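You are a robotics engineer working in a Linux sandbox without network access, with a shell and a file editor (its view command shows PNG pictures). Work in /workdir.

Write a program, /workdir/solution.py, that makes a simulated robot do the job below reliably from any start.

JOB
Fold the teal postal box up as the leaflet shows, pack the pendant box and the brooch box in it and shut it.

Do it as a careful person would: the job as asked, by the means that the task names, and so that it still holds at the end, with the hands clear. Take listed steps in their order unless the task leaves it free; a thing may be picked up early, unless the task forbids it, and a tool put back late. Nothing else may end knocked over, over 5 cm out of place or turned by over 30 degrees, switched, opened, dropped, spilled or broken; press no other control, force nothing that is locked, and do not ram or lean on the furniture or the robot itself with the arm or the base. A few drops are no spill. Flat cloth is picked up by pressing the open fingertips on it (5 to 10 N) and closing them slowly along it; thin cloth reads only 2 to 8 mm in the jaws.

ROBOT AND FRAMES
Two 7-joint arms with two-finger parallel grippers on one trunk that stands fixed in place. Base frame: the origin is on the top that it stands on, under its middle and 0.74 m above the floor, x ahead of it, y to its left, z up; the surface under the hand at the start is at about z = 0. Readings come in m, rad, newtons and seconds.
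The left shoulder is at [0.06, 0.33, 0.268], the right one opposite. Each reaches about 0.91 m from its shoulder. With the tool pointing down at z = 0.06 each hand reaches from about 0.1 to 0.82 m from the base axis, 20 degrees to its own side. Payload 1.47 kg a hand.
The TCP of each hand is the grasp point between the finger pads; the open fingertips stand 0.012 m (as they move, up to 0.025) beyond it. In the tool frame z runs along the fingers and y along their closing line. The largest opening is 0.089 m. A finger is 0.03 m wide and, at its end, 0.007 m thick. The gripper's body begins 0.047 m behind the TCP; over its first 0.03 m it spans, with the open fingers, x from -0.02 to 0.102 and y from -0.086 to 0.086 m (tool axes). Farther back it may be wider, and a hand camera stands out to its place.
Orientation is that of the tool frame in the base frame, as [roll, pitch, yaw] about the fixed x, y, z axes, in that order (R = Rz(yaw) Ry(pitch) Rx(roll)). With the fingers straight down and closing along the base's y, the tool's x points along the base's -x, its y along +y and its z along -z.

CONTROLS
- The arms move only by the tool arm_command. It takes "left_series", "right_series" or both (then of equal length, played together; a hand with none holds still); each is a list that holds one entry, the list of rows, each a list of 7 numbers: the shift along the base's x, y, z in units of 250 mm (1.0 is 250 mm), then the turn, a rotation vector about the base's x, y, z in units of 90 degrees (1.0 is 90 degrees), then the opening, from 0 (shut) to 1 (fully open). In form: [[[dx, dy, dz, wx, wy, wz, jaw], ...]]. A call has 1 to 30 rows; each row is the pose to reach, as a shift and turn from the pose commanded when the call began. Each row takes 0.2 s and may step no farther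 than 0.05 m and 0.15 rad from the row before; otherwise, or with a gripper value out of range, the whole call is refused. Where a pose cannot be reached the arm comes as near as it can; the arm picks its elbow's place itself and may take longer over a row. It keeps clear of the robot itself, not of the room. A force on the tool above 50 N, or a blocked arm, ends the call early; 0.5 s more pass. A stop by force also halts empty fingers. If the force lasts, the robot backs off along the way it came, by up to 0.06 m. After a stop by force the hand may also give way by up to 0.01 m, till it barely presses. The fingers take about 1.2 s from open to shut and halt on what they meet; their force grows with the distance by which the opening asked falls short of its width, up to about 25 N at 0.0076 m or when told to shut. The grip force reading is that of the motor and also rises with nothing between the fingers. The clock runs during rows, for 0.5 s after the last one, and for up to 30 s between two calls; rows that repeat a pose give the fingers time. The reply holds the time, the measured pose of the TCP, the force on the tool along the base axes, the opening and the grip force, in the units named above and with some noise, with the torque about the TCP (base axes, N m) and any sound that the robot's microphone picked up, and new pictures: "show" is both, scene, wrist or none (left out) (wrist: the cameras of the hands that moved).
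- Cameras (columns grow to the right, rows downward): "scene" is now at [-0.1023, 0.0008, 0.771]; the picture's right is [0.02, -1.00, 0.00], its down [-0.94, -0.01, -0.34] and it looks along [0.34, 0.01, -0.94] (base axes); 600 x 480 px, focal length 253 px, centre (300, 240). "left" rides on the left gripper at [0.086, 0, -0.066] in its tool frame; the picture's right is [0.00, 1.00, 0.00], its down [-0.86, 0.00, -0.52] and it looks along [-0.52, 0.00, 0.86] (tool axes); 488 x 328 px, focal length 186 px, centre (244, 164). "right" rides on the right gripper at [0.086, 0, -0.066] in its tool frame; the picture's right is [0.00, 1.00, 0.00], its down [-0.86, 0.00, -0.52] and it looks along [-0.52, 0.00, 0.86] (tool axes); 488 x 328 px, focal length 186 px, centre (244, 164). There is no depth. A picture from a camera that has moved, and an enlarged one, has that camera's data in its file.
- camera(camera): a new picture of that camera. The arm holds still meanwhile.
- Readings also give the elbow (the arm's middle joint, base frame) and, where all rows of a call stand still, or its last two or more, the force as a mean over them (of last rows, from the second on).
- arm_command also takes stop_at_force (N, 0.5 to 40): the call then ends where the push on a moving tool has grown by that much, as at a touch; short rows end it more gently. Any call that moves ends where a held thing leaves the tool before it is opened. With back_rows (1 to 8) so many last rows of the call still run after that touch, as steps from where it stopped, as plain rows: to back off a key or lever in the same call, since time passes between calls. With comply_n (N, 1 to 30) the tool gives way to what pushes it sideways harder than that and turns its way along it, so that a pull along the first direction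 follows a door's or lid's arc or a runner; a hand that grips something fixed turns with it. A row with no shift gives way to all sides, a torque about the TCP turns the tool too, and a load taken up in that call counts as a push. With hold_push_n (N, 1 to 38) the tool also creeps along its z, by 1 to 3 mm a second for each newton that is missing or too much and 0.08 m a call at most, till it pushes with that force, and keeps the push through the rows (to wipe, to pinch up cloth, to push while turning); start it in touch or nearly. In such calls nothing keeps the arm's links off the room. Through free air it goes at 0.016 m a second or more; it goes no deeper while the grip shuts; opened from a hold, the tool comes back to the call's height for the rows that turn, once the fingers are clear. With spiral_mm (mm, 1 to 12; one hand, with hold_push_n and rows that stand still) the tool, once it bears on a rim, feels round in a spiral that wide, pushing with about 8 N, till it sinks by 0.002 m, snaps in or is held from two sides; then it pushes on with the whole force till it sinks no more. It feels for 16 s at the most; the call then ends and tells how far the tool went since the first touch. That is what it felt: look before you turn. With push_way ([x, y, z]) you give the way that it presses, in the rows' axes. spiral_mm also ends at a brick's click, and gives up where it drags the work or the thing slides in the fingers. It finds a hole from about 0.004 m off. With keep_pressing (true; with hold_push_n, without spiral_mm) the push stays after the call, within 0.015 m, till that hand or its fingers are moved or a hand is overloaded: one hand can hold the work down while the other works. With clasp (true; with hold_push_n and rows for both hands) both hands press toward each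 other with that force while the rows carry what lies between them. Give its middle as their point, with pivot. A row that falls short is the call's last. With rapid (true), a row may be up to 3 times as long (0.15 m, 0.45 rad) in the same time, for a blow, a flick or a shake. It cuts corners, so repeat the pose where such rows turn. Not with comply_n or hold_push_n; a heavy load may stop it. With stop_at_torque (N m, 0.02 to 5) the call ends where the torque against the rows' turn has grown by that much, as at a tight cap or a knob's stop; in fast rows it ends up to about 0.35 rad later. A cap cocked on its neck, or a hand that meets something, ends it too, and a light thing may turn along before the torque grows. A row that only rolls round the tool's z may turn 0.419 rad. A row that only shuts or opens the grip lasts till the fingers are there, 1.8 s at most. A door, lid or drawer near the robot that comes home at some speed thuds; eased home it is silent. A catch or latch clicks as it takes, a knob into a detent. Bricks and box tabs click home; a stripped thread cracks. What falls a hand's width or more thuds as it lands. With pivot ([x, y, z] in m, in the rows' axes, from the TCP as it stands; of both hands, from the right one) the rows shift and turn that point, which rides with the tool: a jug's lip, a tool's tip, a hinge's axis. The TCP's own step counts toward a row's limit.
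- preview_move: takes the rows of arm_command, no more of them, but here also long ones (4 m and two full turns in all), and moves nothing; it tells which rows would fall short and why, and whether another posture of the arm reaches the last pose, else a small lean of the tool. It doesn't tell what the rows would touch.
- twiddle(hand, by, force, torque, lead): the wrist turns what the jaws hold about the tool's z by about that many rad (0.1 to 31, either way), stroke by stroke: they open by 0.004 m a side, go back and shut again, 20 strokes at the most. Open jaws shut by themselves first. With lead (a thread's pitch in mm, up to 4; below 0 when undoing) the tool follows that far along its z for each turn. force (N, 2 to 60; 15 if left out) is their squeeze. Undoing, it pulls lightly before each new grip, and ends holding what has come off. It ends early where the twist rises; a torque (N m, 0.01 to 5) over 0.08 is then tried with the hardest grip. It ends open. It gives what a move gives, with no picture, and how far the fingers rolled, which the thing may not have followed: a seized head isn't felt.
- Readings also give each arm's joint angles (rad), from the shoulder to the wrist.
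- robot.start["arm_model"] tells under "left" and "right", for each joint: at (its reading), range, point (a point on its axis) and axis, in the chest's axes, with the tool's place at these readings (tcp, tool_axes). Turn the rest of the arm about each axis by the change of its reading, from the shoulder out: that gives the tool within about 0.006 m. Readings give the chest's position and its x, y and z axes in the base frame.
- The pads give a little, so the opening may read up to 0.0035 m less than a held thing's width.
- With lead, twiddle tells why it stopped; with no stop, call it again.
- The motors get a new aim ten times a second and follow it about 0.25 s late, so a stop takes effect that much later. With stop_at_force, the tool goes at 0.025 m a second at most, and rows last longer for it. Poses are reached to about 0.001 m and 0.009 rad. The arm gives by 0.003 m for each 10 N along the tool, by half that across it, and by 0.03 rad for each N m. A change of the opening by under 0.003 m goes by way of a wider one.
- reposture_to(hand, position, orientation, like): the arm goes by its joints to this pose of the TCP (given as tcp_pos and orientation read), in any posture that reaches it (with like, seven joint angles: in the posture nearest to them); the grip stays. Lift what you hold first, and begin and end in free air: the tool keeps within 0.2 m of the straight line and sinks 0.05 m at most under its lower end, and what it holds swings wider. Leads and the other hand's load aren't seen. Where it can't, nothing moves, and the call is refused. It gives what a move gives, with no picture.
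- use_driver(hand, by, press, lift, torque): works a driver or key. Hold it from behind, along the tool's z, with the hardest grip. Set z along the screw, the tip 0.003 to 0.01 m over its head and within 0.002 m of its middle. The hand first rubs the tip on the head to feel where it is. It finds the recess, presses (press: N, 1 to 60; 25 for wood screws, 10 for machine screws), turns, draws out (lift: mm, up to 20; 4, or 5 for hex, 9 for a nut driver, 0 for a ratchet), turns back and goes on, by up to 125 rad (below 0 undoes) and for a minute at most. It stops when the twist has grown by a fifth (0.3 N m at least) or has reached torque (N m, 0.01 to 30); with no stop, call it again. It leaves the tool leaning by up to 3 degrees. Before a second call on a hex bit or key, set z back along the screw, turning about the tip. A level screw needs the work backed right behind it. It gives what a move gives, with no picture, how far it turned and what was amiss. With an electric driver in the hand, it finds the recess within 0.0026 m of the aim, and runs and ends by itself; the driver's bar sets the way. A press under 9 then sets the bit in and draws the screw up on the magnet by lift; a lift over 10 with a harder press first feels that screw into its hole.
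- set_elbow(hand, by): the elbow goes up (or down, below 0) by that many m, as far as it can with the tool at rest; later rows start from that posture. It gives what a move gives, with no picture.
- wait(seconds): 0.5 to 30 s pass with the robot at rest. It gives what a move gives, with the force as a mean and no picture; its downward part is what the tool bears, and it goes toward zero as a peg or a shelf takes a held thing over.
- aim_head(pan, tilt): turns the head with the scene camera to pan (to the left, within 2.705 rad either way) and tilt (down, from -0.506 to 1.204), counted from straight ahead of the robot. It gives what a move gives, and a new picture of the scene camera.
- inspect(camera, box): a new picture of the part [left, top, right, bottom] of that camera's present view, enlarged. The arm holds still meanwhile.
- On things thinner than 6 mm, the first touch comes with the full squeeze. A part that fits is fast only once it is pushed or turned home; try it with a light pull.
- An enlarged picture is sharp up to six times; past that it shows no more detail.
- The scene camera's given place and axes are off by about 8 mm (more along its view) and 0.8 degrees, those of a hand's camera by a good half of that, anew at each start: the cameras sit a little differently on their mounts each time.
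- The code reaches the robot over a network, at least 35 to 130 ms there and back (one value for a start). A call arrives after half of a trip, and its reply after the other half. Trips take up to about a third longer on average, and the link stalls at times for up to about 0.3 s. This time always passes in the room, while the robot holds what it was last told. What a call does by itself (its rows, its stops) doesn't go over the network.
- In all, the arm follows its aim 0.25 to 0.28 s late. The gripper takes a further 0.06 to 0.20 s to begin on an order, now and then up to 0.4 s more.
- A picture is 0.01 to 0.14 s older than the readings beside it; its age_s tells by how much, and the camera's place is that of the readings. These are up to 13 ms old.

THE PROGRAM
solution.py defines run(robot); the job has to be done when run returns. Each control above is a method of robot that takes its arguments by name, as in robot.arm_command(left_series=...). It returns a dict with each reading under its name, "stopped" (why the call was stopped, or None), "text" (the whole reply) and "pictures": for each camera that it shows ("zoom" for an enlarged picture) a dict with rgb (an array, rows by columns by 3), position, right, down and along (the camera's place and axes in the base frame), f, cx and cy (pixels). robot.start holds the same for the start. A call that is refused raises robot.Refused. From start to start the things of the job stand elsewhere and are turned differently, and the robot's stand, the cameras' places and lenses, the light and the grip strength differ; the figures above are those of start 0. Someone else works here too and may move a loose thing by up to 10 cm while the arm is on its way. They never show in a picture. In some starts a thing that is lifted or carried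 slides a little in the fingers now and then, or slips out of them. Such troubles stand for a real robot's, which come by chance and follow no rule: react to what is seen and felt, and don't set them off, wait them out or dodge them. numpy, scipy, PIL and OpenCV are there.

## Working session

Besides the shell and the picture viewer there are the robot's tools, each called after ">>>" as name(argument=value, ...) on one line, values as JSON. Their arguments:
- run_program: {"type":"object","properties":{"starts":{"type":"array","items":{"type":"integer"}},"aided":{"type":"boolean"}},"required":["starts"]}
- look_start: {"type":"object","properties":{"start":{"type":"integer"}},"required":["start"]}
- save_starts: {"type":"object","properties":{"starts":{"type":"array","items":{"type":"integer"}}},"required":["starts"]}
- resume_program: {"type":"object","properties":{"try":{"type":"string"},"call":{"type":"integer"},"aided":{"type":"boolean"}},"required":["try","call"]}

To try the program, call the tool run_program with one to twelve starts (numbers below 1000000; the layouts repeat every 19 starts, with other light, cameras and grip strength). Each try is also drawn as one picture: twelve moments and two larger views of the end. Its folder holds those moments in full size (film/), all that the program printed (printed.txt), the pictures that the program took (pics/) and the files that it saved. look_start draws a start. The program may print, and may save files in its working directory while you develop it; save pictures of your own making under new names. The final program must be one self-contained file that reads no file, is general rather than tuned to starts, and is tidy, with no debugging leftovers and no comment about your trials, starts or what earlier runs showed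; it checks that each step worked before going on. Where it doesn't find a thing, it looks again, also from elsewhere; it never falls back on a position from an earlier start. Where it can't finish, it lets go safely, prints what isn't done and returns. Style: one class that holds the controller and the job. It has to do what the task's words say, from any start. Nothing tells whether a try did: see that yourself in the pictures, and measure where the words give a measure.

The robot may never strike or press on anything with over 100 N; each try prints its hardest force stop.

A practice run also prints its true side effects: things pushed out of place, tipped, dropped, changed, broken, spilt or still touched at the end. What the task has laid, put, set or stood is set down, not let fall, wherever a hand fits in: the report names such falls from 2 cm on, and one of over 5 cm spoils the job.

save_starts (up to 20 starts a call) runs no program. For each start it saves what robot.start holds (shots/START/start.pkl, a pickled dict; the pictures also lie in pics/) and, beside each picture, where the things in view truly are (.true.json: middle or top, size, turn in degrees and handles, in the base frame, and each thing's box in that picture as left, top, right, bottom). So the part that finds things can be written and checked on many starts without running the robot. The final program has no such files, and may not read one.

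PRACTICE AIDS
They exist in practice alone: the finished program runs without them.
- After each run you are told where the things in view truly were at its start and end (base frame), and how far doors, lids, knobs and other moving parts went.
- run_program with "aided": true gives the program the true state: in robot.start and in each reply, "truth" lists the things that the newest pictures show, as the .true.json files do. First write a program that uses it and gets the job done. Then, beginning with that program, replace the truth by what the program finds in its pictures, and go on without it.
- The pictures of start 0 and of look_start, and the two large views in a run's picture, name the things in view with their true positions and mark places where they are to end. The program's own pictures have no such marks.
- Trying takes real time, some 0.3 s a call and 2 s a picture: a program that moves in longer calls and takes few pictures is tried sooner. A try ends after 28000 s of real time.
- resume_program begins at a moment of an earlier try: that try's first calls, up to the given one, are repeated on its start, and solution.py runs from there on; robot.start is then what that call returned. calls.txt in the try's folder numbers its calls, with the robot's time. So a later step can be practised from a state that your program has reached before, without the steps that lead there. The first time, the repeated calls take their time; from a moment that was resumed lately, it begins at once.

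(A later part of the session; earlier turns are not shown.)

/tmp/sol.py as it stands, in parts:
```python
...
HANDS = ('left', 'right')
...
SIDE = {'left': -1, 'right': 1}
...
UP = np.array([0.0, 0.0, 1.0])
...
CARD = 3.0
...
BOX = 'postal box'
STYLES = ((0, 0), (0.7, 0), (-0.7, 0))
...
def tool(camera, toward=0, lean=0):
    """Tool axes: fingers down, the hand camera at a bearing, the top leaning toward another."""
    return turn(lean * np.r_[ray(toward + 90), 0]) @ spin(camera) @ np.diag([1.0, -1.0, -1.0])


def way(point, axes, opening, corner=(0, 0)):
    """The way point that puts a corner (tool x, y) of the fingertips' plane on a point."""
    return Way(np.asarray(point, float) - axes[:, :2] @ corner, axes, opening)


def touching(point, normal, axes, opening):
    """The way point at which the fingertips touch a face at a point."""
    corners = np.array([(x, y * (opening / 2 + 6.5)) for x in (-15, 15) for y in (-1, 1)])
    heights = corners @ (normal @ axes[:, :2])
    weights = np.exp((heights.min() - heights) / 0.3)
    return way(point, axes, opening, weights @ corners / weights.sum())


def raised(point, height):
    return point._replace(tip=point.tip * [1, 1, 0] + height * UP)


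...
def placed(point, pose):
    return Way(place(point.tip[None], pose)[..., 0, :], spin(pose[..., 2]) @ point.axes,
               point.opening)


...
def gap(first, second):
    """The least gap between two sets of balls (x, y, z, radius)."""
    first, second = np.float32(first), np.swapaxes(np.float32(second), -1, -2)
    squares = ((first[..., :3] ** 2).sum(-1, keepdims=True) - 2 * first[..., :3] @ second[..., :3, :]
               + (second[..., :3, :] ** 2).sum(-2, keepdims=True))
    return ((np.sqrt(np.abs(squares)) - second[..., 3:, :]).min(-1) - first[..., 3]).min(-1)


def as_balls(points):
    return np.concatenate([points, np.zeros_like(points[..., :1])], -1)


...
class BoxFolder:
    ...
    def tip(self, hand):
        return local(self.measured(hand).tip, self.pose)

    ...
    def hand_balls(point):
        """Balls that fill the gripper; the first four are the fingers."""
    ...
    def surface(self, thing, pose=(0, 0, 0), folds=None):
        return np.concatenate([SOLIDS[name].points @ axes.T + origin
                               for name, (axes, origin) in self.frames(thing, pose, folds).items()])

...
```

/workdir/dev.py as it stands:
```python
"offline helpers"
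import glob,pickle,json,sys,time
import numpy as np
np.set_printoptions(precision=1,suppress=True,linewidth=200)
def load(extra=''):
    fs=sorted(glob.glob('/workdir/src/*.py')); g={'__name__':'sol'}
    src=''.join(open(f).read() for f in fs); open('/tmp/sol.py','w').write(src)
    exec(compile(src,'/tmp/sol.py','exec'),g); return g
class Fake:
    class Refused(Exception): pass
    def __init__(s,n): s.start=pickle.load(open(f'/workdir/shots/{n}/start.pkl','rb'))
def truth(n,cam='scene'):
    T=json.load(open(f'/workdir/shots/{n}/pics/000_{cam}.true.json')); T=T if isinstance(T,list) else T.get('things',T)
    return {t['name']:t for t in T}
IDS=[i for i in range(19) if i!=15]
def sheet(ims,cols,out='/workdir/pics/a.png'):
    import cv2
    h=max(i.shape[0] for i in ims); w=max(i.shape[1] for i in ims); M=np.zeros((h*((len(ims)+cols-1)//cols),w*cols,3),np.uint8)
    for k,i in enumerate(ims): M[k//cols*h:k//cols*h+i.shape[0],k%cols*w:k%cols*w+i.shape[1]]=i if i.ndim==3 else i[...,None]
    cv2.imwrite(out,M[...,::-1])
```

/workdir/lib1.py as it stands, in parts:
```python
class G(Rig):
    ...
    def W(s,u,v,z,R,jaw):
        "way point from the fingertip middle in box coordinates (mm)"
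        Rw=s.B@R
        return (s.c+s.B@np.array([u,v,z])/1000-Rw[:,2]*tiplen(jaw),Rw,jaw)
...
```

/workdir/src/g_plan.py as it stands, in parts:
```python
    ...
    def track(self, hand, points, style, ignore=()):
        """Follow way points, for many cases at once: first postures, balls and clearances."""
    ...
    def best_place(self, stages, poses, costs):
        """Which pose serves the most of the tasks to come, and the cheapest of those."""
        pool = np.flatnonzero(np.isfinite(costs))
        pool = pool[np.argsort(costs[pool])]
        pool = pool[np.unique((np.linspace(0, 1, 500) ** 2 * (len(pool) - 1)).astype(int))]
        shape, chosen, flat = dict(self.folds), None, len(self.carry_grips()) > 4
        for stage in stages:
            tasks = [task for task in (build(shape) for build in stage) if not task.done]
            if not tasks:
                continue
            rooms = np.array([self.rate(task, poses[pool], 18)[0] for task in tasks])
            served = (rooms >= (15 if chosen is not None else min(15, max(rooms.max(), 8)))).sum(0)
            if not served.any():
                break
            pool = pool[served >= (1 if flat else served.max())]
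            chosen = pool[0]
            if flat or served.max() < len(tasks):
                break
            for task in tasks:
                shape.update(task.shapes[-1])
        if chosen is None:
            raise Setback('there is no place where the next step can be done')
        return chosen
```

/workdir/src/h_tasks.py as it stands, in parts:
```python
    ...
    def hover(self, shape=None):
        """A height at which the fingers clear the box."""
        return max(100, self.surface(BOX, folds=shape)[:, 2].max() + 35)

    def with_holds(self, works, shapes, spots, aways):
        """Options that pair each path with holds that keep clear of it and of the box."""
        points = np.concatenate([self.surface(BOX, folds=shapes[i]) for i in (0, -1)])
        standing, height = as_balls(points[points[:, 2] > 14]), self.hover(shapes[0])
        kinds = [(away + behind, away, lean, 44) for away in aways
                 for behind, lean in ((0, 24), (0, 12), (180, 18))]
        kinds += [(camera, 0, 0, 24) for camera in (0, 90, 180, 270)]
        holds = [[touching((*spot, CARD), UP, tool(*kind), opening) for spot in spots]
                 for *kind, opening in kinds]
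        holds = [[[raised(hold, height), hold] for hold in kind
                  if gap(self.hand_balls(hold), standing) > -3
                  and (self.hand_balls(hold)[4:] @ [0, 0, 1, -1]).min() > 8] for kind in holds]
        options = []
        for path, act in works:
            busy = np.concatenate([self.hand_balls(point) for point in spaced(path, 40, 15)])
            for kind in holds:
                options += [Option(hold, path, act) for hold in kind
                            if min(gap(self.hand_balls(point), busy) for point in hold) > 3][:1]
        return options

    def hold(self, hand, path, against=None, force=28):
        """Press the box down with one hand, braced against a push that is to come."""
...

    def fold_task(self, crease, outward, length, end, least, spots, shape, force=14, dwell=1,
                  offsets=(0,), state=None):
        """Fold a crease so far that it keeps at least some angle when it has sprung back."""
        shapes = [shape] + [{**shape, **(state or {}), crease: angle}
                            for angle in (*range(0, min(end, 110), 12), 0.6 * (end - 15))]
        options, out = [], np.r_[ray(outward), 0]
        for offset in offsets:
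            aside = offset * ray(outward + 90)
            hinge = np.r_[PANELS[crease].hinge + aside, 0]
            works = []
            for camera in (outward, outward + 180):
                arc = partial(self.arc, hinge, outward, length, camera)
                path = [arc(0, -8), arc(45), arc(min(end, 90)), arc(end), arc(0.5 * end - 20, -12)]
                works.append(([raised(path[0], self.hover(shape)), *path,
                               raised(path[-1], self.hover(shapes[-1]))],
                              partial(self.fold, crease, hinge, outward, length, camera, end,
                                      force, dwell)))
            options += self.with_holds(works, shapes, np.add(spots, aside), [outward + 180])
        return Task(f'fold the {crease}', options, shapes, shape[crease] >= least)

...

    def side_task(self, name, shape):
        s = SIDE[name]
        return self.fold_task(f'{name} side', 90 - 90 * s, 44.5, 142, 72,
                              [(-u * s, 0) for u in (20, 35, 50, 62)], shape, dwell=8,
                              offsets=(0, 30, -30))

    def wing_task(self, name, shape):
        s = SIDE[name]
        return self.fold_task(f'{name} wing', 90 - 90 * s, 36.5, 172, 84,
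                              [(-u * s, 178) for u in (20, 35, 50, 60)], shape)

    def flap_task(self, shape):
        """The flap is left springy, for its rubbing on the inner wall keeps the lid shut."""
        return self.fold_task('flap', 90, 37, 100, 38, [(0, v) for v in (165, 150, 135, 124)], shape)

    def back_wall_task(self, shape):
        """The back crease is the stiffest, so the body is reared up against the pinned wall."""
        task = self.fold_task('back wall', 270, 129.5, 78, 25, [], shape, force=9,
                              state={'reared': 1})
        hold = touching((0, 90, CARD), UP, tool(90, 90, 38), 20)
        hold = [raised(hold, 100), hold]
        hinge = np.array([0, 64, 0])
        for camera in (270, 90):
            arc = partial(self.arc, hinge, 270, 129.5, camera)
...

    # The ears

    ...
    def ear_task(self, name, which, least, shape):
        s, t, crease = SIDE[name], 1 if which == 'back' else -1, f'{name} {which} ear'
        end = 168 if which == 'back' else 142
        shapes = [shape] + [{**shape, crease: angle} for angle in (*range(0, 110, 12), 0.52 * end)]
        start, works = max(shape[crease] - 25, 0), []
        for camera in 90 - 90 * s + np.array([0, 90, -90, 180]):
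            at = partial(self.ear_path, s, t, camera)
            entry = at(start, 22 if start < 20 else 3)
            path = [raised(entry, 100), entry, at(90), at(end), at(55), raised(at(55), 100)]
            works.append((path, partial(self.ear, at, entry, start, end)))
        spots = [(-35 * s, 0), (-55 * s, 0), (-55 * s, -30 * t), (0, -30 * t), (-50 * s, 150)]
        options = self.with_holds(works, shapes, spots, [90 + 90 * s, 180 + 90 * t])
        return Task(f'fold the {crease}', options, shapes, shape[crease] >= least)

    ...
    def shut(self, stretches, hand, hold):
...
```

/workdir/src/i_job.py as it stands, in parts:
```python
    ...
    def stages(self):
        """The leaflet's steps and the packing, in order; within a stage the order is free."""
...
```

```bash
            start = touching((0, -166, 0), out, tool(camera), 25)
            works.append(([raised(start, 100), start, *over[::2], raised(over[-1], 100)],
                          partial(self.curl, camera, over)))
        options = self.with_holds(works, shapes, [(0, 38), (0, 48)], [90])
        done = shape['front wall'] > 20 and shape['front wall'] + shape['wall top'] > 58
        return Task('curl the front wall', options, shapes, done)

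    def curl(self, camera, over, hand, hold):
        out = np.array([0, -1, 0])
        self.hold(OTHER[hand], hold, out)
        edge = self.front_edge(self.folds['front wall'], self.folds['wall top'])
        shift = depth = lift = 0
        if edge[2] < 18:
            shift, depth, lift = self.bite(hand, edge * [1, 1, 0], out, camera,
                                           11 if edge[2] < 6 else 6)
        else:
            entry = touching(edge + 12 * out - 14 * UP, out, tool(camera), 25)
            self.go(hand, [raised(entry, 100), entry])
        path = []
        for angle in (3, 6, 9, 12, 16, 20, 25, 30):
            inward = depth * np.interp(angle, (10, 25), (1, 0.6))
            point = (self.front_edge(angle, 2 * angle) + (shift - inward) * out
                     + (lift - max(angle - 10, 0) / 2) * UP)
            if point[1] > edge[1] + inward or angle == 30 or edge[2] < 6:
                path.append(touching(point, out, tool(camera, 270, max(angle - 12, 0) * 0.8), 25))
        self.go(hand, path, 3)
        if self.force(hand) @ out < 1.2:
            raise Setback('the edge of the front slipped off the fingers')
        self.go(hand, over[:3], 6)
        self.go(hand, over[3:], 15)

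    def lock_task(self, shape):
        """Stand the front wall up, roll the inner wall over the ears and seat its tabs."""
        locked = {**shape, 'front wall': 90, 'wall top': 85, 'inner wall': 95,
                  **{f'{name} {part}': 90 for name in SIDE for part in ('side', 'front ear')}}
        shapes = [shape] + [{**shape, 'front wall': wall, 'wall top': top, 'inner wall': inner}
                            for wall in (30, 50, 70) for top, inner in ((45, 0), (45, 25), (50, 50))]
        works = []
        for camera in (0, 180):
            path = [way((0, -64 - far, z), tool(camera, 270, lean), opening,
                        (0, cos(camera) * opening / 2)) for far, z, lean, opening in (
                (122, 100, 40, 42), (120, 14, 40, 42), (100, 14, 40, 42), (85, 23, 40, 42),
                (60, 36, 40, 42), (12, 36, 40, 42), (3.5, 36, 40, 42), (3.5, 30, 38, 42),
                (3.5, 24, 35, 42), (2.5, 26, 26, 42), (2, 26, 18, 38), (2, 25, 9, 34),
                (2, 24, 0, 30), (2, 18, 0, 30), (2, 12, 0, 26), (2, 6, 0, 26))]
            works.append(([*path[:2], path[6], path[-1], raised(path[-1], 100)],
                          partial(self.lock, path)))
        options = self.with_holds(works, shapes + [locked], [(0, 38), (0, 48)], [90])
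        done = shape['front wall'] > 80 and shape['wall top'] + shape['inner wall'] > 165
        return Task('lock the front wall', options, shapes + [locked], done)

    def lock(self, path, hand, hold):
        def upright(v, z, opening):
            return way((0, v, z), path[-1].axes, opening)

        self.hold(OTHER[hand], hold)
        self.look(cameras=[OTHER[hand]])
        self.go(hand, path[:2], 30)
        self.go(hand, path[2:], 10, 5)
        self.rise(OTHER[hand], 60)
        self.go(hand, [upright(-57, 6, 18), upright(-60, 7, 0)], 2, rest=3)
        self.pinch(hand, 9.5)
        self.go(hand, [upright(-60.5, 7, 30)], rest=1)
        self.go(hand, [upright(-60.5, 56, 30), upright(-53, 56, 4)], rest=2)
        self.go(hand, [upright(-53, 43, 4)], 3, rest=2)

    # Setting the body down, and shutting the lid

    def lower_task(self, shape):
        """Rock the reared body back onto its floor, by one of its sides."""
        top, options = shape['back wall'], []
        for ahead, s, camera in itertools.product((0.5, 0, 1), (1, -1), (90, 270)):
            path = [way(turn((-angle, 0, 0)) @ (87 * s, -74, 22) + (0, 64, 1.5),
                        tool(camera, 90, angle - ahead * top), 36) for angle in np.linspace(top, 0, 6)]
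            entry, leave = (point._replace(tip=point.tip - 50 * point.axes[:, 2])
                            for point in (path[0], path[-1]))
            path = [raised(entry, self.hover(shape)), entry, *path, leave, lifted(leave, 60)]
            options.append(Option(None, path, partial(self.lower, path)))
        shapes = [{**shape, 'reared': reared} for reared in (shape['reared'], 0.5, 0)]
        return Task('set the body down', options, shapes, not shape['reared'])

    def lower(self, path, hand, _):
        self.go(hand, path[:3], 20)
        self.pinch(hand, CARD)
        self.go(hand, [point._replace(opening=0) for point in path[3:-2]], 6, 3, holding=True)
        self.set_jaws(hand, 36)
        self.go(hand, path[-2:], 20)

    @staticmethod
    def lid_path(u, camera, wall, lid):
        """The stretches of the way that shuts the lid, with the open fingers astride it.

        The rear finger pushes the lid over; the front one bends the flap and guides it in.
        """
        def on_lid(wall, slope, far):
            return (64, 1.5) + 45.3 * ray(wall) + far * ray(slope) + 1.5 * ray(slope - 90)

        def finger(point, lean, opening=88, which=1):
            return way((u, *point), tool(camera, 90, lean), opening,
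                       (0, -which * cos(camera) * opening / 2))

        def pushing(slope, wall=None):
            slopes = (60, 70, 80, 90, 100, 110, 120, 130, 140, 148)
            usual, far, lean = (np.interp(slope, slopes, values) for values in (
                (60, 68, 76, 82, 86, 88, 90, 90, 90, 90), (101, 98, 92, 84, 76, 70, 68, 68, 68, 68),
                (28, 28, 28, 28, 27, 26, 24, 21, 17, 14)))
            wall = min(usual, slope) if wall is None else wall
            if slope <= 62:
                return finger(on_lid(wall, slope, 119.2) - 18 * ray(62), 28)
            return finger(on_lid(wall, slope, far), lean)

        def bending(wall, slope, flap):
            rear = on_lid(wall, slope, 68)
            front = (on_lid(wall, slope, 117.7) - 1.5 * ray(slope - 90) + 29 * ray(slope + flap)
                     + 1.5 * ray(slope + flap - 90))
            run, climb = rear - front
            return finger(rear, -np.degrees(np.arctan2(climb, run)), np.hypot(run, climb))

        start = pushing(wall + lid, wall)
        start = start._replace(tip=start.tip + 10 * np.r_[0, ray(-28)])
        entry = start._replace(tip=start.tip - 65 * start.axes[:, 2])
        over = [pushing(slope) for slope in (*range(20, 150, 10), 148) if slope > wall + lid + 3]
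        bend = [bending(*angles) for angles in
                ((89, 148, 47), (89, 148, 60), (89, 148, 72), (88, 149, 85), (87, 152, 97))]
        guide = [finger((v, z), lean, 56, -1) for v, z, lean in (
            (-47, 63, -11), (-47, 54, -15), (-48, 52, -10), (-50, 52, -5), (-56, 52, -2),
            (-64, 56, 8), (-90, 58, 12))]
        return [lifted(entry, 30), entry, start], over, bend, guide

    def shut_task(self, shape):
        options = []
        for s in (1, -1):
            hold = way((-25 * s, -70, 44), tool(270, 270, 32), 50)
            for camera in (90 - 90 * s,):
                stretches = self.lid_path(48 * s, camera, shape['back wall'], shape['lid'])
                path = [*stretches[0], *stretches[1][::3], *stretches[3][1::5],
                        raised(stretches[3][-1], 130)]
                options.append(Option([raised(hold, 130), hold], path, partial(self.shut, stretches)))
        shapes = [shape] + [{**shape, 'back wall': wall, 'lid': lid}
                            for wall in (35, 50, 65, 80) for lid in (0, 20, 40, 60)]
        shapes += [{**shape, 'back wall': 88, 'lid': lid, 'flap': flap}
                   for lid, flap in ((60, 50), (75, 75), (85, 60), (92, 88))]
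        done = shape['back wall'] + shape['lid'] > 174 and shape['flap'] > 70
        return Task('shut the lid', options, shapes, done)

    def shut(self, stretches, hand, hold):
        entry, over, bend, guide = stretches
        self.hold(OTHER[hand], hold, force=22)
        self.go(hand, entry, 20, rest=2)
        self.go(hand, over, 8)
        self.go(hand, bend, 3, 2, rest=2)
        self.go(hand, guide, 2.5, 2, rest=2)
        self.call('wait', seconds=15)
        self.go(hand, [lifted(guide[-1], 15)], 4)

E
cat > src/i_job.py <<'E'
    # Looking

    def locate(self, thing):
        """Search for a thing with all cameras, and again from elsewhere if need be."""
        for attempt, pan in enumerate((None, None, 0.6, -0.6, 0.0, 0.0)):
            if attempt:
                self.rest(skip=(attempt - 1) * 2)
            if pan is not None:
                self.call('aim_head', pan=pan, tilt=1.2)
            self.poses[thing] = self.find(thing, [self.see(camera) for camera in self.mounts])
            if self.poses[thing] is not None:
                return
        raise Setback(f'the {thing} is not to be seen')

    def look(self, shapes=(), cameras=HANDS):
        """Bring the box's pose and creases up to date; shapes are those it may have taken."""
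        views = [self.masked(self.see(camera), BOX) for camera in cameras]
        for attempt in range(3):
            if shapes:
                self.folds.update(shapes[-1])
                self.poses[BOX] = self.refine(BOX, views, self.pose)[0]
                self.folds.update(self.likeliest(views, shapes))
            loose = [name for name in PANELS if name != 'floor' and (
                self.folds[name] > 3 or any(shape[name] > 3 for shape in shapes))]
            pose, folds, quality = self.refine(BOX, views, self.pose, loose)
            print('   look', pose.round(1), f'q{quality:.2f}', self.dev(pose, folds))
            if quality > 0.5:
                self.poses[BOX] = pose
                self.folds.update(folds)
                return
            self.locate(BOX)
            views = [self.masked(self.see(camera), BOX) for camera in self.mounts]
        raise Setback('the postal box is not in a shape that is known')

    def survey(self):
        """Find the table, the walls, the leaflet and the things."""
        pictures = [self.robot.start['pictures']['scene'],
                    self.call('aim_head', pan=0.0, tilt=1.2)['pictures']['scene']]
        for _ in range(2):
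            views = [self.see('scene', picture) for picture in pictures]
            self.find_table(views)
        for thing in self.poses:
            self.poses[thing] = self.find(thing, views)
            if thing == BOX:
                self.find_leaflet(views)
        self.rest()
        if self.pose is None:
            self.locate(BOX)

    def calibrate(self):
        """Learn how the cameras sit on their mounts, from views of the blank from all sides."""
        for _ in range(3):
            views = [self.see('scene')]
            for hand, side in itertools.product(HANDS, (0, 120, 240)):
                paths = [[way((u, v, 150), tool(side + aside), OPEN)]
                         for u, v in ((0, 50), (0, 130), (0, -30), (80, 50), (-80, 50))
                         for aside in (0, 35, -35)]
                task = Task('view', [Option(None, path, None) for path in paths], [self.folds], False)
                plan = self.rate(task, self.pose[None], 30, [hand])[1][0]
                if plan:
                    self.approach(plan.postures, plan.balls)
                    views.append(self.see(hand))
            self.rest()
            views = [self.masked(view, BOX) for view in (*views, self.see('scene'))]
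            pose, _, quality = self.refine(BOX, views, self.pose, calibrate=True,
                                           reaches=(24, 12, 8, 5, 3, 2))
            print('   calibrate', len(views), pose.round(1), f'q{quality:.2f}', self.mounts, self.dev(pose, {}))
            if quality > 0.7:
                self.poses[BOX] = pose
                view = self.see('scene')
                self.find_table([view, views[0]])
                self.find_leaflet([view, views[0]])
                return
            self.mounts = {camera: np.zeros(6) for camera in self.mounts}
            self.locate(BOX)
        raise Setback('the cameras do not agree on where the blank is')

    # Moving the small boxes

    def plan_transfer(self, item, spots, bearings, costs, base):
        """A hand, its first posture, its balls and its way, to take a small box to a spot."""
        start, (width, length, _) = self.poses[item], ITEMS[item]
        things = np.concatenate([self.surface(thing, pose)[::2] for thing, pose in self.poses.items()
                                 if thing != item and pose is not None])
        shares = np.linspace(0, 1, 14)[:, None, None]
        ignore = [each for each in ITEMS if each == item or self.packed(each)]
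        for lean, style in itertools.product((0, 25, 42), STYLES):
            found = []
            for hand, camera, back in itertools.product(
                    HANDS, range(90, 450, 90 if length < 70 else 180), {-lean, lean}):
                grip = way((*-back / 5 * ray(camera), 4 + 15 * sin(lean)),
                           tool(camera, camera, back), width + 24)
                pick = [placed(point, start[None]) for point in (raised(grip, 100), grip)]
                if self.track(hand, pick, style, ignore)[2].min() < 5:
                    continue
                changes = wrap(np.subtract(bearings, start[2] + camera))
                changes = [c for c in (*changes, *changes - 360 * np.sign(changes))
                           if abs(c) < (100 if len(bearings) > 2 else 290)]
                cases = np.array(list(itertools.product(range(len(spots)), changes,
                                                        (0, 90, -90, 180, -180))))
                which = cases[:, 0].astype(int)
                shift = np.c_[spots[which] - start[:2], cases[:, 1]]
                aside = shift[:, [1, 0, 2]] * [1, -1, 0] * cases[:, 2:]
                poses = start + shares * shift + np.sin(np.pi * shares) * aside / (
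                    np.linalg.norm(shift[:, :2], axis=1, keepdims=True) + 1)
                heights = np.zeros(poses.shape[:2])
                for level in (5, 20, 49, 100, 160)[::-1]:
                    near = cKDTree(things[things[:, 2] <= level, :2]).query(poses[..., :2])[0]
                    higher = cKDTree(np.r_[things[things[:, 2] > level, :2], [(1e4, 0)]])
                    heights[higher.query(poses[..., :2])[0] > 85] = level + 5
                path = [placed(point, poses[0]) for point in (raised(grip, 100), grip)]
                path += [lifted(placed(grip, pose), height) for pose, height in zip(poses, heights)]
                path += [lifted(placed(grip, poses[-1]), np.full(len(cases), z)) for z in (base, 100)]
                first, balls, room = self.track(hand, path, style, ignore)
                room = np.minimum(room.min(1), 20 - self.beyond_edges(poses).max((0, 2)) - 60)
                score = (costs[which] + np.linalg.norm(np.diff(poses, axis=0), axis=2).sum(0)
                         + 3 * heights.mean(0) - 25 * np.minimum(room, 20) + 1e6 * (room < 5))
                i = score.argmin()
                if room[i] >= 5:
                    found.append((score[i], hand, first[i], balls[i],
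                                  [Way(point.tip[i], point.axes[i], point.opening) for point in path],
                                  poses[-1, i]))
            if found:
                return min(found, key=lambda plan: plan[0])[1:]
        raise Setback(f'no hand can take the {item} where it is to go')

    def look_at(self, item, hand):
        """Bring a small box's pose up to date, and tell whether it is where it was thought."""
        thought, views = self.poses[item], [self.masked(self.see(hand), item)]
        self.poses[item], _, quality = self.refine(item, views, thought, reaches=(16, 8, 4, 2))
        print('   item', self.poses[item].round(1), f'q{quality:.2f}', self.dev_item(item))
        if quality < 0.5:
            self.locate(item)
        return quality >= 0.5 and pose_distance(thought, self.poses[item]) < 4

    def transfer(self, item, spots, bearings, costs, base=0):
        """Take a small box to one of some spots, low over the table, and set it down."""
        for _ in range(5):
            hand, first, balls, path, end = self.plan_transfer(item, spots, bearings, costs, base)
            self.approach({hand: first}, balls)
            self.move(hand, path[:1], rest=2)
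            if self.look_at(item, hand):
                break
        else:
            raise Setback(f'the {item} does not stay in its place')
        try:
            self.move(hand, [lifted(path[1], 25)])
            self.move(hand, path[1:2], 8, rest=1)
            self.pinch(hand, ITEMS[item][0])
            shut = [point._replace(opening=0) for point in path]
            self.move(hand, shut[2:-2], 25, 6, holding=True)
            self.poses[item] = end
            self.pinch(hand, ITEMS[item][0])
            self.move(hand, [lifted(shut[-2], 8)], 15, holding=True)
            self.move(hand, shut[-2:-1], 3, rest=2, holding=True)
            self.set_jaws(hand, ITEMS[item][0] + 6)
        finally:
            self.rise(hand, 100)
            self.set_jaws(hand, OPEN)
            self.look_at(item, hand)

    def clear_away(self, item):
        """Set a small box aside, out of the space that the folding needs."""
        def remoteness(spots):
            return np.linalg.norm(spots[..., None, :2] - [self.pose[:2], (260, 0)], axis=-1).min(-1)

        if self.poses[item] is None:
            self.locate(item)
        spots = np.array(list(itertools.product(range(100, 760, 50), range(-700, 750, 50))), float)
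        spots = spots[self.box_room(np.array([(*65 * ray(a), 5) for a in range(0, 360, 45)]),
                                    np.c_[spots, 0 * spots[:, 0]]) > 10]
        within = np.zeros(len(spots), bool)
        for hand in HANDS:
            out = spots - self.arms[hand]['points'][0, :2]
            poses = np.c_[spots, np.degrees(np.arctan2(out[:, 1], out[:, 0]))]
            within |= np.all([self.track(hand, [placed(way((0, 0, 4), tool(camera), 76), poses)],
                                         STYLES[0], [item])[2][:, 0] > 15
                              for camera in (-90, 0, 90)], 0)
        spots = spots[within]
        costs = 5 * np.maximum(480 - remoteness(spots), 0)
        best = np.argsort(costs + np.linalg.norm(spots - self.poses[item][:2], axis=1))[:30]
        if remoteness(self.poses[item]) < min(400, remoteness(spots[best[0]]) - 40):
            self.transfer(item, spots[best], np.arange(0, 360, 45), costs[best])

    def pack_task(self, item, u, shape):
        paths = [[way((u, 0, z), tool(camera), 60) for z in (self.hover(shape), 7)]
                 for camera in (0, 180)]
        options = [Option(None, path, partial(self.pack, item, u)) for path in paths]
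        return Task(f'pack the {item}', options, [shape], self.packed(item))

    def pack(self, item, u, *_):
        self.transfer(item, place(np.array([(u, 0, 0)]), self.pose)[:, :2],
                      self.pose[2] + np.array([0, 180]), np.zeros(1), CARD)

    # Moving the postal box

    def shift(self, stages):
        """Slide the box to a place where the hands can do the next tasks."""
        for item in ITEMS:
            seen = self.find(item, [self.see('scene')]) if not self.packed(item) else None
            self.poses[item] = self.poses[item] if seen is None else seen
        poses, grips, graph = self.carry_map()
        count, flat = len(poses), grips[0][1].tip[2] <= CARD
        here = pose_distance(poses, self.pose).argmin()
        target = self.best_place(stages, poses, dijkstra(graph, False, here)[:count])
        print('   shift from', self.pose.round(), 'to', poses[target].round())
        costs, onward = dijkstra(graph, False, target, return_predecessors=True)
        for _ in range(16):
            if pose_distance(self.pose, poses[target]) < (12 if flat else 7):
                return
            here = (3 * pose_distance(poses, self.pose) + costs[:count]).argmin()
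            node = onward[here] if here != target else costs[target + count::count].argmin() \
                * count + count + target
            (hand, grip), leg = grips[node // count - 1], []
            while node >= count:
                leg.append(poses[node % count])
                node = onward[node]
            self.carry(hand, grip, leg[len(leg) > 1:], flat)

    def carry(self, hand, grip, leg, flat):
        """Slide the box through poses with one hand, as far as this one grip allows."""
        start, leg = self.pose, np.array(leg)
        packed = [item for item in ITEMS if self.packed(item)]
        ends = [placed(point, start[None]) for point in (raised(grip, self.hover()), grip)]
        first, balls, room = self.track(hand, ends + [placed(grip, pose[None]) for pose in leg],
                                        STYLES[0], packed)
        # Pressed card slips under the fingers, so it is drawn in short pulls.
        fine = (room[0, 2:] > 4) & (pose_distance(leg, start) < (130 if flat else np.inf))
        leg = leg[:max(np.cumprod(fine).sum(), 1)]
        if room[0, :3].min() <= 0:
            raise Setback('the box cannot be carried on from here')
        self.approach({hand: first[0]}, balls[0, :len(leg) + 2])
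        self.look(cameras=[hand])
        if pose_distance(start, self.pose) > 12:
            return
        try:
            self.go(hand, [raised(grip, self.hover()), lifted(grip, 8 if flat else 35)])
            self.go(hand, [lifted(grip, 1)], 5 if flat else 12)
            if flat:
                self.move(hand, [self.aim[hand]], rest=3, hold_push_n=12)
                self.move(hand, [placed(grip, pose) for pose in leg], 12, 4, hold_push_n=12)
            else:
                self.pinch(hand, CARD)
                self.move(hand, [placed(lifted(grip, 1)._replace(opening=0), pose) for pose in leg],
                          16, 5, rest=1, holding=True)
                self.set_jaws(hand, grip.opening)
            self.poses[BOX] = self.pose + pose_change(self.pose, leg[-1]) * (0.6 if flat else 1)
        finally:
            self.rise(hand, self.hover())
            self.look(cameras=[hand])

    # The job

    def stages(self):
        """The leaflet's steps and the packing, in order; within a stage the order is free."""
        return [
            [partial(self.side_task, name) for name in SIDE],
            [partial(self.ear_task, name, which, 62) for name in SIDE for which in ('front', 'back')],
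            [self.curl_task],
            [self.lock_task],
            [partial(self.ear_task, name, 'back', 84) for name in SIDE],
            [self.back_wall_task],
            [partial(self.wing_task, name) for name in SIDE] + [self.flap_task],
            [self.lower_task],
            [partial(self.pack_task, 'pendant box', -29), partial(self.pack_task, 'brooch box', 42)],
            [self.shut_task]]

    def perform(self, task, plan):
        print(f'{task.name} with the {plan.hand} hand')
        planned = self.pose
        self.approach(plan.postures, None if plan.option.hold else plan.balls)
        self.look(cameras=list(plan.postures))
        if pose_distance(planned, self.pose) > 12:
            return
        try:
            plan.option.act(plan.hand, plan.option.hold)
        finally:
            for hand in plan.postures:
                self.rise(hand, self.hover(task.shapes[-1]))
            self.look(task.shapes, list(plan.postures))

    def work_through(self, stages):
        """Do the first stage's tasks, each till it is seen to be done."""
        for _ in range(6 + 3 * len(stages[0])):
            tasks = [task for task in (build(dict(self.folds)) for build in stages[0])
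                     if not task.done]
            if not tasks:
                return
            try:
                for task in tasks:
                    (room,), (plan,) = self.rate(task, self.pose[None], 20)
                    if room > 5:
                        self.perform(task, plan)
                        break
                else:
                    self.shift(stages)
            except Setback as setback:
                print(f'  setback: {setback}')
        raise Setback('could not ' + ' and '.join(task.name for task in tasks))

    def run(self):
        stages = self.stages()
        try:
            self.survey()
            self.calibrate()
            for item in ITEMS:
                self.clear_away(item)
            while stages:
                self.work_through(stages)
                stages.pop(0)
            print('The postal box is folded, packed and shut.')
        except Setback as setback:
            print(f'Not done: {setback}.')
        self.rest()


def run(robot):
    BoxFolder(robot).run()
E
python - <<'E'
p='/workdir/src/f_motion.py'; s=open(p).read()
s=s.replace("min(max(self.aim[hand].opening, self.measured(hand).opening) + 8, OPEN))","np.clip(self.measured(hand).opening + 6, 25, OPEN))")
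s=s.replace("def rest(self, hands=HANDS):","def rest(self, skip=0):").replace("for hand in (*hands, *hands):","for hand in HANDS * 2:")
s=s.replace("for goal in self.stops[hand][self.airspace(hand, self.stops[hand], other) > 35][:2]:","for goal in self.stops[hand][self.airspace(hand, self.stops[hand], other) > 35][skip:][:2]:")
open(p,'w').write(s)
E
cat > t5.py <<'E'
"offline kinematic dry run of the planner"
from dev import *; import sys,traceback
from scipy.spatial.transform import Rotation as Rot
S=load(); W=pickle.load(open('worlds.pkl','rb')); B=S['BoxFolder']; HANDS=S['HANDS']; OTHER=S['OTHER']
class Dry(B):
    def setq(s,h,q):
        _,_,t,a=s.links(h,q[None]); s.reading=dict(s.reading); s.reading[h+'_joint angles']=list(q); s.reading[h+'_tcp_pos']=t[0]/1000
        s.reading[h+'_orientation']=Rot.from_matrix(a[0]).as_euler('xyz'); s.reading[h+'_gripper_width']=s.aim[h].opening/1000
    def call(s,c,**k):
        s.n+=1
        if c=='reposture_to': s.setq(k['hand'],np.array(k['like']))
        return {'stopped':None}
    def move(s,h,path,step=40,swing=7,**k):
        q=s.joints(h); s.n+=1
        for p in S['spaced']([s.aim[h],*path],60,15)[1:]:
            q,ok=s.follow(h,q,S['Way'](p.tip[None],p.axes[None],p.opening))
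            b=s.balls(h,q,p.opening); c=min(s.clearance(h,b,list(S['ITEMS']))[0],S['gap'](b[0,4:],s.balls_now(OTHER[h])[4:])+5)
            if not ok[0] or c<0 or s.joint_room(h,q)[0]<0.03: print('      !! move',h,ok,c,s.joint_room(h,q)); break
        s.aim[h]=path[-1]; s.setq(h,q[0])
    def look(s,shapes=(),cameras=0):
        if shapes: s.folds.update(shapes[-1])
    def look_at(s,*a): return True
    def pinch(s,*a): pass
    def find(s,*a): return None
    def see(s,*a): return None
    def hold(s,h,path,*a,**k): s.go(h,path)
    def bite(s,h,e,o,c,f): s.go(h,[S['touching'](e,o,S['tool'](c),25)]); return 0,0,0
    def force(s,h): return np.array([0,-5,0])
    def perform(s,t,p):
        o=p.option; d=lambda w:(int(np.degrees(np.arctan2(w.axes[1,0],w.axes[0,0]))),int(np.degrees(np.arccos(-w.axes[2,2].clip(-1,1)))))
        if V: print(f'{time.time()-s.t0:4.0f}s',d(o.path[0]),o.hold and (d(o.hold[1]),o.hold[1].tip[:2]),[round(q[2],1) for q in p.postures.values()],end=' ')
        super().perform(t,p)
V='-v' in sys.argv
if not V:
    import builtins
    S['print']=lambda *a,**k: None if ' with the ' in str(a[0]) else builtins.print(*a,**k)
for n in [int(a) for a in sys.argv[1:] if a!='-v'] or IDS:
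    Dry.n=0; g=Dry(Fake(n)); g.t0=time.time(); g.__dict__.update(W[n]); print('=====',n,g.pose)
    try:
        g.rest()
        for it in S['ITEMS']: a=g.poses[it]; g.clear_away(it); print('   ',it,a,'->',g.poses[it])
        st=g.stages()
        while st: g.work_through(st); st.pop(0)
        print('   DONE',g.n,f'{time.time()-g.t0:.0f}s')
    except S['Setback'] as e: print('   FAILED',e,f'{time.time()-g.t0:.0f}s')
    sys.stdout.flush()
E
export OMP_NUM_THREADS=1; timeout 500 python t5.py 18 -v
```

```text
===== 18 [198.3 -43.  101.7]
    pendant box [ 240. -261. -153.] -> [ 350.  450. -135.]
    brooch box [301. 280.  22.] -> [301. 280.  22.]
   2s (180, 0) ((0, 12), array([  5.3, -30. ])) [np.float64(0.0), np.float64(0.0)] fold the left side with the right hand
   3s (0, 0) ((180, 23), array([ -6.3, -30. ])) [np.float64(0.0), np.float64(0.0)] fold the right side with the left hand
   3s (180, 0) ((0, 12), array([40.3,  0. ])) [np.float64(0.0), np.float64(0.0)] fold the left front ear with the right hand
   3s (0, 0) ((180, 12), array([-40.3,  -0. ])) [np.float64(0.0), np.float64(0.0)] fold the right front ear with the left handTraceback (most recent call last):
  File "/workdir/t5.py", line 43, in <module>
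    while st: g.work_through(st); st.pop(0)
              ~~~~~~~~~~~~~~^^^^
  File "/tmp/sol.py", line 1686, in work_through
    self.shift(stages)
    ~~~~~~~~~~^^^^^^^^
  File "/tmp/sol.py", line 1595, in shift
    target = self.best_place(stages, poses, dijkstra(graph, False, here)[:count])
  File "/tmp/sol.py", line 1003, in best_place
    tasks = [task for task in (build(shape) for build in stage) if not task.done]
                              ^^^^^^^^^^^^^^^^^^^^^^^^^^^^^^^^^
  File "/tmp/sol.py", line 1003, in <genexpr>
    tasks = [task for task in (build(shape) for build in stage) if not task.done]
                               ~~~~~^^^^^^^
  File "/tmp/sol.py", line 1174, in back_wall_task
    task = self.fold_task('back wall', 270, 129.5, 78, 25, [], shape, force=9,
                          state={'reared': 1})
  File "/tmp/sol.py", line 1132, in fold_task
    options += self.with_holds(works, shapes, np.add(spots, aside), [outward + 180])
                                              ~~~~~~^^^^^^^^^^^^^^
ValueError: operands could not be broadcast together with shapes (0,) (2,) 
```

```bash
cd /workdir; python - <<'E'
p='/workdir/src/h_tasks.py'; s=open(p).read()
old=s[s.index("    def with_holds"):s.index("        options = []\n        for path, act in works")]
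new='''    @staticmethod
    def holds_at(spots, aways):
        """Kinds of hold, leaning away or upright, each at all of some spots, the best first."""
        kinds = [(away + behind, away, lean, 44) for away in aways
                 for behind, lean in ((0, 24), (0, 12), (180, 18))]
        kinds += [(camera, 0, 0, 24) for camera in (0, 90, 180, 270)]
        return [[touching((*spot, CARD), UP, tool(*kind), opening) for spot in spots]
                for *kind, opening in kinds]

    def with_holds(self, works, shapes, holds):
        """Options that pair each path with holds that keep clear of it and of the box."""
        points = np.concatenate([self.surface(BOX, folds=shapes[i]) for i in (0, -1)])
        standing, height = as_balls(points[points[:, 2] > 14]), self.hover(shapes[0])
        holds = [[[raised(hold, height), hold] for hold in kind
                  if gap(self.hand_balls(hold), standing) > -3
                  and (self.hand_balls(hold)[4:] @ [0, 0, 1, -1]).min() > 8] for kind in holds]
'''
s=s.replace(old,new)
s=s.replace("def fold_task(self, crease, outward, length, end, least, spots, shape,","def fold_task(self, crease, outward, length, end, least, holds, shape,")
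s=s.replace("""            options += self.with_holds(works, shapes, np.add(spots, aside), [outward + 180])
""","""            options += self.with_holds(works, shapes, [
                [hold._replace(tip=hold.tip + np.r_[aside, 0]) for hold in kind] for kind in holds])
""")
old=s[s.index("    def side_task"):s.index("    # The ears")]
new='''    def side_task(self, name, shape):
        s = SIDE[name]
        holds = self.holds_at([(-u * s, 0) for u in (20, 35, 50, 62)], [90 + 90 * s])
        return self.fold_task(f'{name} side', 90 - 90 * s, 44.5, 142, 72, holds, shape, dwell=8,
                              offsets=(0, 30, -30))

    def wing_task(self, name, shape):
        s = SIDE[name]
        holds = self.holds_at([(-u * s, 181) for u in (20, 35, 50, 60)], [90 + 90 * s])
        return self.fold_task(f'{name} wing', 90 - 90 * s, 36.5, 172, 84, holds, shape)

    def flap_task(self, shape):
        """The flap is left springy, for its rubbing on the inner wall keeps the lid shut."""
        holds = self.holds_at([(0, v) for v in (165, 150, 135, 124)], [270])
        return self.fold_task('flap', 90, 37, 100, 38, holds, shape)

    def back_wall_task(self, shape):
        """The back crease is the stiffest, so the body is reared up against the pinned wall."""
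        holds = [[touching((0, 90, CARD), UP, tool(90, 90, 38), 20)]]
        return self.fold_task('back wall', 270, 129.5, 78, 25, holds, shape, force=9,
                              state={'reared': 1})

'''
s=s.replace(old,new)
s=s.replace("self.with_holds(works, shapes, spots, [90 + 90 * s, 180 + 90 * t])","self.with_holds(works, shapes, self.holds_at(spots, [90 + 90 * s, 180 + 90 * t]))")
s=s.replace("[(0, 38), (0, 48)], [90])","self.holds_at([(0, 38), (0, 48)], [90]))")
open(p,'w').write(s)
p='/workdir/src/i_job.py'; s=open(p).read()
old=s[s.index("        within = np.zeros"):s.index("        costs = 5 *")]
new='''        poses = np.c_[spots, 0 * spots[:, 0]]
        within = [self.track(hand, [placed(way((0, 0, 4), tool(camera), 76), poses)], STYLES[0],
                             [item])[2][:, 0] > 20 for hand in HANDS for camera in (0, 90, 180, 270)]
        spots = spots[np.sum(within, 0) > 1]
'''
s=s.replace(old,new); open(p,'w').write(s)
E
cat > t6.py <<'E'
from dev import *
S=load(); W=pickle.load(open('worlds.pkl','rb')); g=S['BoxFolder'](Fake(18)); g.__dict__.update(W[18])
shape=dict(g.folds)
d=lambda w:(int(round(np.degrees(np.arctan2(w.axes[1,0],w.axes[0,0])))),int(round(np.degrees(np.arccos(-w.axes[2,2].clip(-1,1))))))
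for st in g.stages():
    t0=time.time(); ts=[b(dict(shape)) for b in st]
    for t in ts[:1]+ts[2:3]: print(t.name,t.done,f'{time.time()-t0:.1f}s',len(t.options),[(d(o.path[0])[0],)+(d(o.hold[1])+tuple(int(x) for x in o.hold[1].tip[:2]) if o.hold else ()) for o in t.options[:12]])
    for t in ts: shape.update({k:v for k,v in t.shapes[-1].items() if v!=t.shapes[0][k]})
E
python - <<'E'
p='/workdir/src/g_plan.py'; s=open(p).read()
s=s.replace("""                shape.update(task.shapes[-1])
""","""                shape = {name: angle if task.shapes[-1][name] == task.shapes[0][name]
                         else task.shapes[-1][name] for name, angle in shape.items()}
""")
open(p,'w').write(s)
E
export OMP_NUM_THREADS=1; python t6.py
```

```text
fold the left side False 0.1s 21 [(180, 0, 24, 6, 0), (180, 0, 12, 5, 0), (180, 180, 18, 47, 0), (180, 0, 0, 35, 0), (180, 90, 0, 35, 0), (180, -90, 0, 35, 0), (0, 0, 24, 36, 0), (180, 0, 24, 6, -29), (180, 0, 12, 5, -29), (180, 180, 18, 47, -30), (180, 0, 0, 34, -30), (180, 90, 0, 34, -30)]
fold the left front ear False 0.1s 40 [(180, 0, 24, 21, 0), (180, 0, 12, 40, 0), (180, 180, 18, 40, 29), (180, 90, 24, 0, 16), (180, 90, 12, 50, 135), (180, -90, 18, 50, 135), (180, 0, 0, 55, 0), (180, 90, 0, 55, 0), (180, 180, 0, 50, 150), (180, -90, 0, 55, 0), (-90, 0, 24, 21, 0), (-90, 0, 12, 20, 0)]
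fold the right front ear False 0.1s 40 [(0, 180, 24, -21, 0), (0, 180, 12, -40, 0), (0, 0, 18, -40, 30), (0, 90, 24, 0, 16), (0, 90, 12, -49, 135), (0, -90, 18, -49, 135), (0, 0, 0, -50, 150), (0, 90, 0, -55, 0), (0, 180, 0, -55, 0), (0, -90, 0, -55, 0), (90, 180, 24, -21, 0), (90, 180, 12, -40, 0)]
curl the front wall False 0.0s 6 [(-90, 90, 24, 0, 24), (-90, 90, 12, 0, 23), (-90, 0, 0, 0, 38), (-90, 90, 0, 0, 38), (-90, 180, 0, 0, 38), (90, 90, 24, 0, 24)]
lock the front wall False 0.0s 2 [(0, 90, 24, 0, 24), (180, 90, 24, 0, 24)]
fold the left back ear True 0.0s 23 [(180, 0, 24, 21, 0), (180, 0, 12, 40, 0), (180, -90, 12, 50, 164), (180, 90, 18, 49, 164), (180, 0, 0, 50, 150), (180, 90, 0, 55, 0), (180, -90, 0, 55, 0), (-90, 0, 24, 21, 0), (-90, 0, 12, 40, 0), (-90, -90, 24, 50, 163), (-90, -90, 12, 50, 164), (-90, 90, 18, 49, 164)]
fold the back wall False 0.0s 1 [(-90, 90, 38, 0, 78)]
fold the left wing False 0.0s 4 [(180, 0, 24, 21, 181), (180, 0, 12, 45, 181), (180, 90, 0, 60, 181), (180, -90, 0, 60, 181)]
fold the flap False 0.0s 4 [(90, -90, 24, 0, 163), (90, -90, 12, 0, 149), (90, 0, 0, 0, 135), (90, 180, 0, 0, 135)]
set the body down False 0.0s 12 [(90,), (-90,), (90,), (-90,), (90,), (-90,), (90,), (-90,), (90,), (-90,), (90,), (-90,)]
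pack the pendant box False 0.0s 2 [(0,), (180,)]
shut the lid False 0.0s 2 [(0, -90, 32, -25, -70), (180, -90, 32, 25, -70)]
```

```bash
cd /workdir; export OMP_NUM_THREADS=1 OPENBLAS_NUM_THREADS=1; (timeout 550 python t5.py 18 0 -v > /tmp/a.txt 2>&1 &) ; timeout 550 python t5.py 3 > /tmp/b.txt 2>&1; sed 's/np.float64//g; s/array//g' /tmp/a.txt | cut -c1-150; cat /tmp/b.txt
```

```text
===== 18 [198.3 -43.  101.7]
    pendant box [ 240. -261. -153.] -> [ 350.  500. -180.]
    brooch box [301. 280.  22.] -> [300. 400.   0.]
   5s (180, 0) ((0, 12), ([  5.3, -30. ])) [(0.0), (0.0)] fold the left side with the right hand
   5s (0, 0) ((180, 23), ([ -6.3, -30. ])) [(0.0), (0.0)] fold the right side with the left hand
   5s (180, 0) ((0, 12), ([40.3,  0. ])) [(0.0), (0.0)] fold the left front ear with the right hand
   6s (0, 0) ((180, 12), ([-40.3,  -0. ])) [(0.0), (0.0)] fold the right front ear with the left hand
   shift from [198. -43. 102.] to [298.  82. 172.]
  20s (180, 0) ((0, 12), ([40.3,  0. ])) [(0.0), (0.0)] fold the left back ear with the right hand
  20s (89, 0) ((-90, 12), ([-50. , 164.7])) [(0.0), (0.0)] fold the right back ear with the left hand
  21s (-90, 0) ((89, 23), ([ 0. , 24.3])) [(0.0), (0.0)] curl the front wall with the left hand
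  22s (180, 39) ((89, 23), ([ 0. , 24.3])) [(0.0), (0.0)] lock the front wall with the left hand
  22s (-90, 0) ((89, 37), ([ 0. , 78.2])) [(0.0), (0.0)] fold the back wall with the left hand
  22s (180, 0) ((0, 23), ([ 21.3, 181. ])) [(0.0), (0.0)] fold the left wing with the left hand
  22s (89, 0) ((-90, 23), ([  0. , 163.7])) [(0.0), (0.0)] fold the flap with the right hand
   shift from [298.  82. 172.] to [298.  57. 172.]
  33s (0, 0) ((180, 23), ([-21.3, 181. ])) [(0.0), (0.0)] fold the right wing with the left hand
  34s (89, 18) None [(0.0)] set the body down with the left hand
  34s (0, 0) None [(0.0)] pack the pendant box with the left hand
  34s (0, 0) None [(0.0)] pack the brooch box with the left hand
  35s (180, 27) ((-90, 31), ([ 25., -70.])) [(0.0), (0.0)] shut the lid with the right hand
      !! move right [ True] -1.1983109 [1.6]
      !! move right [ True] -2.6434803 [1.8]
      !! move right [ True] -3.3604107 [1.8]
      !! move left [ True] -5.4534492 [0.4]
   DONE 262 35s
===== 0 [152.8 -29.8 282.3]
    pendant box [ 247.  327. -158.] -> [ 550. -400. -225.]
    brooch box [ 206. -262.  -75.] -> [450. 450. -90.]
   4s (0, 0) ((89, 0), ([-35.,  30.])) [(-0.7), (0.0)] fold the right side with the right hand
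   shift from [153. -30. 282.] to [278.  45. 362.]
  24s (0, 0) ((0, 23), ([36.3, 30. ])) [(0.0), (0.0)] fold the left side with the left hand
  24s (-90, 0) ((0, 23), ([21.3,  0. ])) [(0.0), (0.0)] fold the left front ear with the right hand
  26s (180, 0) ((0, 23), ([21.3,  0. ])) [(0.0), (0.7)] fold the left back ear with the right hand
  28s (180, 0) ((89, 23), ([ 0. , 16.3])) [(0.0), (0.7)] fold the right front ear with the right hand
  29s (89, 0) ((180, 23), ([-21.3,  -0. ])) [(0.0), (0.0)] fold the right back ear with the left hand
  30s (-90, 0) ((89, 12), ([ 0. , 23.3])) [(0.0), (0.0)] curl the front wall with the right hand
   shift from [278.  45. 362.] to [303. -55. 362.]
  36s (0, 39) ((89, 23), ([ 0. , 24.3])) [(-0.7), (0.0)] lock the front wall with the right hand
  37s (-90, 0) ((89, 37), ([ 0. , 78.2])) [(0.0), (0.0)] fold the back wall with the right hand
  37s (180, 0) ((0, 23), ([ 21.3, 181. ])) [(0.0), (0.0)] fold the left wing with the right hand
  37s (89, 0) ((-90, 23), ([  0. , 163.7])) [(0.0), (0.0)] fold the flap with the left hand
   shift from [303. -55. 362.] to [ 303. -180.  402.]
  49s (0, 0) ((180, 23), ([-21.3, 181. ])) [(0.0), (-0.7)] fold the right wing with the left hand
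  49s (89, 18) None [(0.0)] set the body down with the right hand
  50s (0, 0) None [(0.0)] pack the pendant box with the left hand
  50s (0, 0) None [(0.0)] pack the brooch box with the left hand
  50s (0, 27) ((-90, 31), ([-25., -70.])) [(0.0), (0.0)] shut the lid with the left hand
      !! move left [ True] -1.1954288 [1.3]
      !! move left [ True] -2.5896187 [1.2]
      !! move left [ True] -3.363264 [1.2]
      !! move right [ True] -5.460823 [1.2]
   DONE 284 50s
===== 3 [237.5 264.2 210.6]
    pendant box [470. 318. 102.] -> [700. 400.  90.]
    brooch box [77. 84. 82.] -> [550. 200. 180.]
   shift from [238. 264. 211.] to [388. 239.  81.]
  setback: the box cannot be carried on from here
   shift from [238. 264. 211.] to [388. 239.  81.]
  setback: the box cannot be carried on from here
   shift from [238. 264. 211.] to [388. 239.  81.]
  setback: the box cannot be carried on from here
   shift from [238. 264. 211.] to [388. 239.  81.]
  setback: the box cannot be carried on from here
   shift from [238. 264. 211.] to [388. 239.  81.]
  setback: the box cannot be carried on from here
   shift from [238. 264. 211.] to [388. 239.  81.]
  setback: the box cannot be carried on from here
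   shift from [238. 264. 211.] to [388. 239.  81.]
  setback: the box cannot be carried on from here
   shift from [238. 264. 211.] to [388. 239.  81.]
  setback: the box cannot be carried on from here
   shift from [238. 264. 211.] to [388. 239.  81.]
  setback: the box cannot be carried on from here
   shift from [238. 264. 211.] to [388. 239.  81.]
  setback: the box cannot be carried on from here
   shift from [238. 264. 211.] to [388. 239.  81.]
  setback: the box cannot be carried on from here
   FAILED could not fold the right side 250s
```

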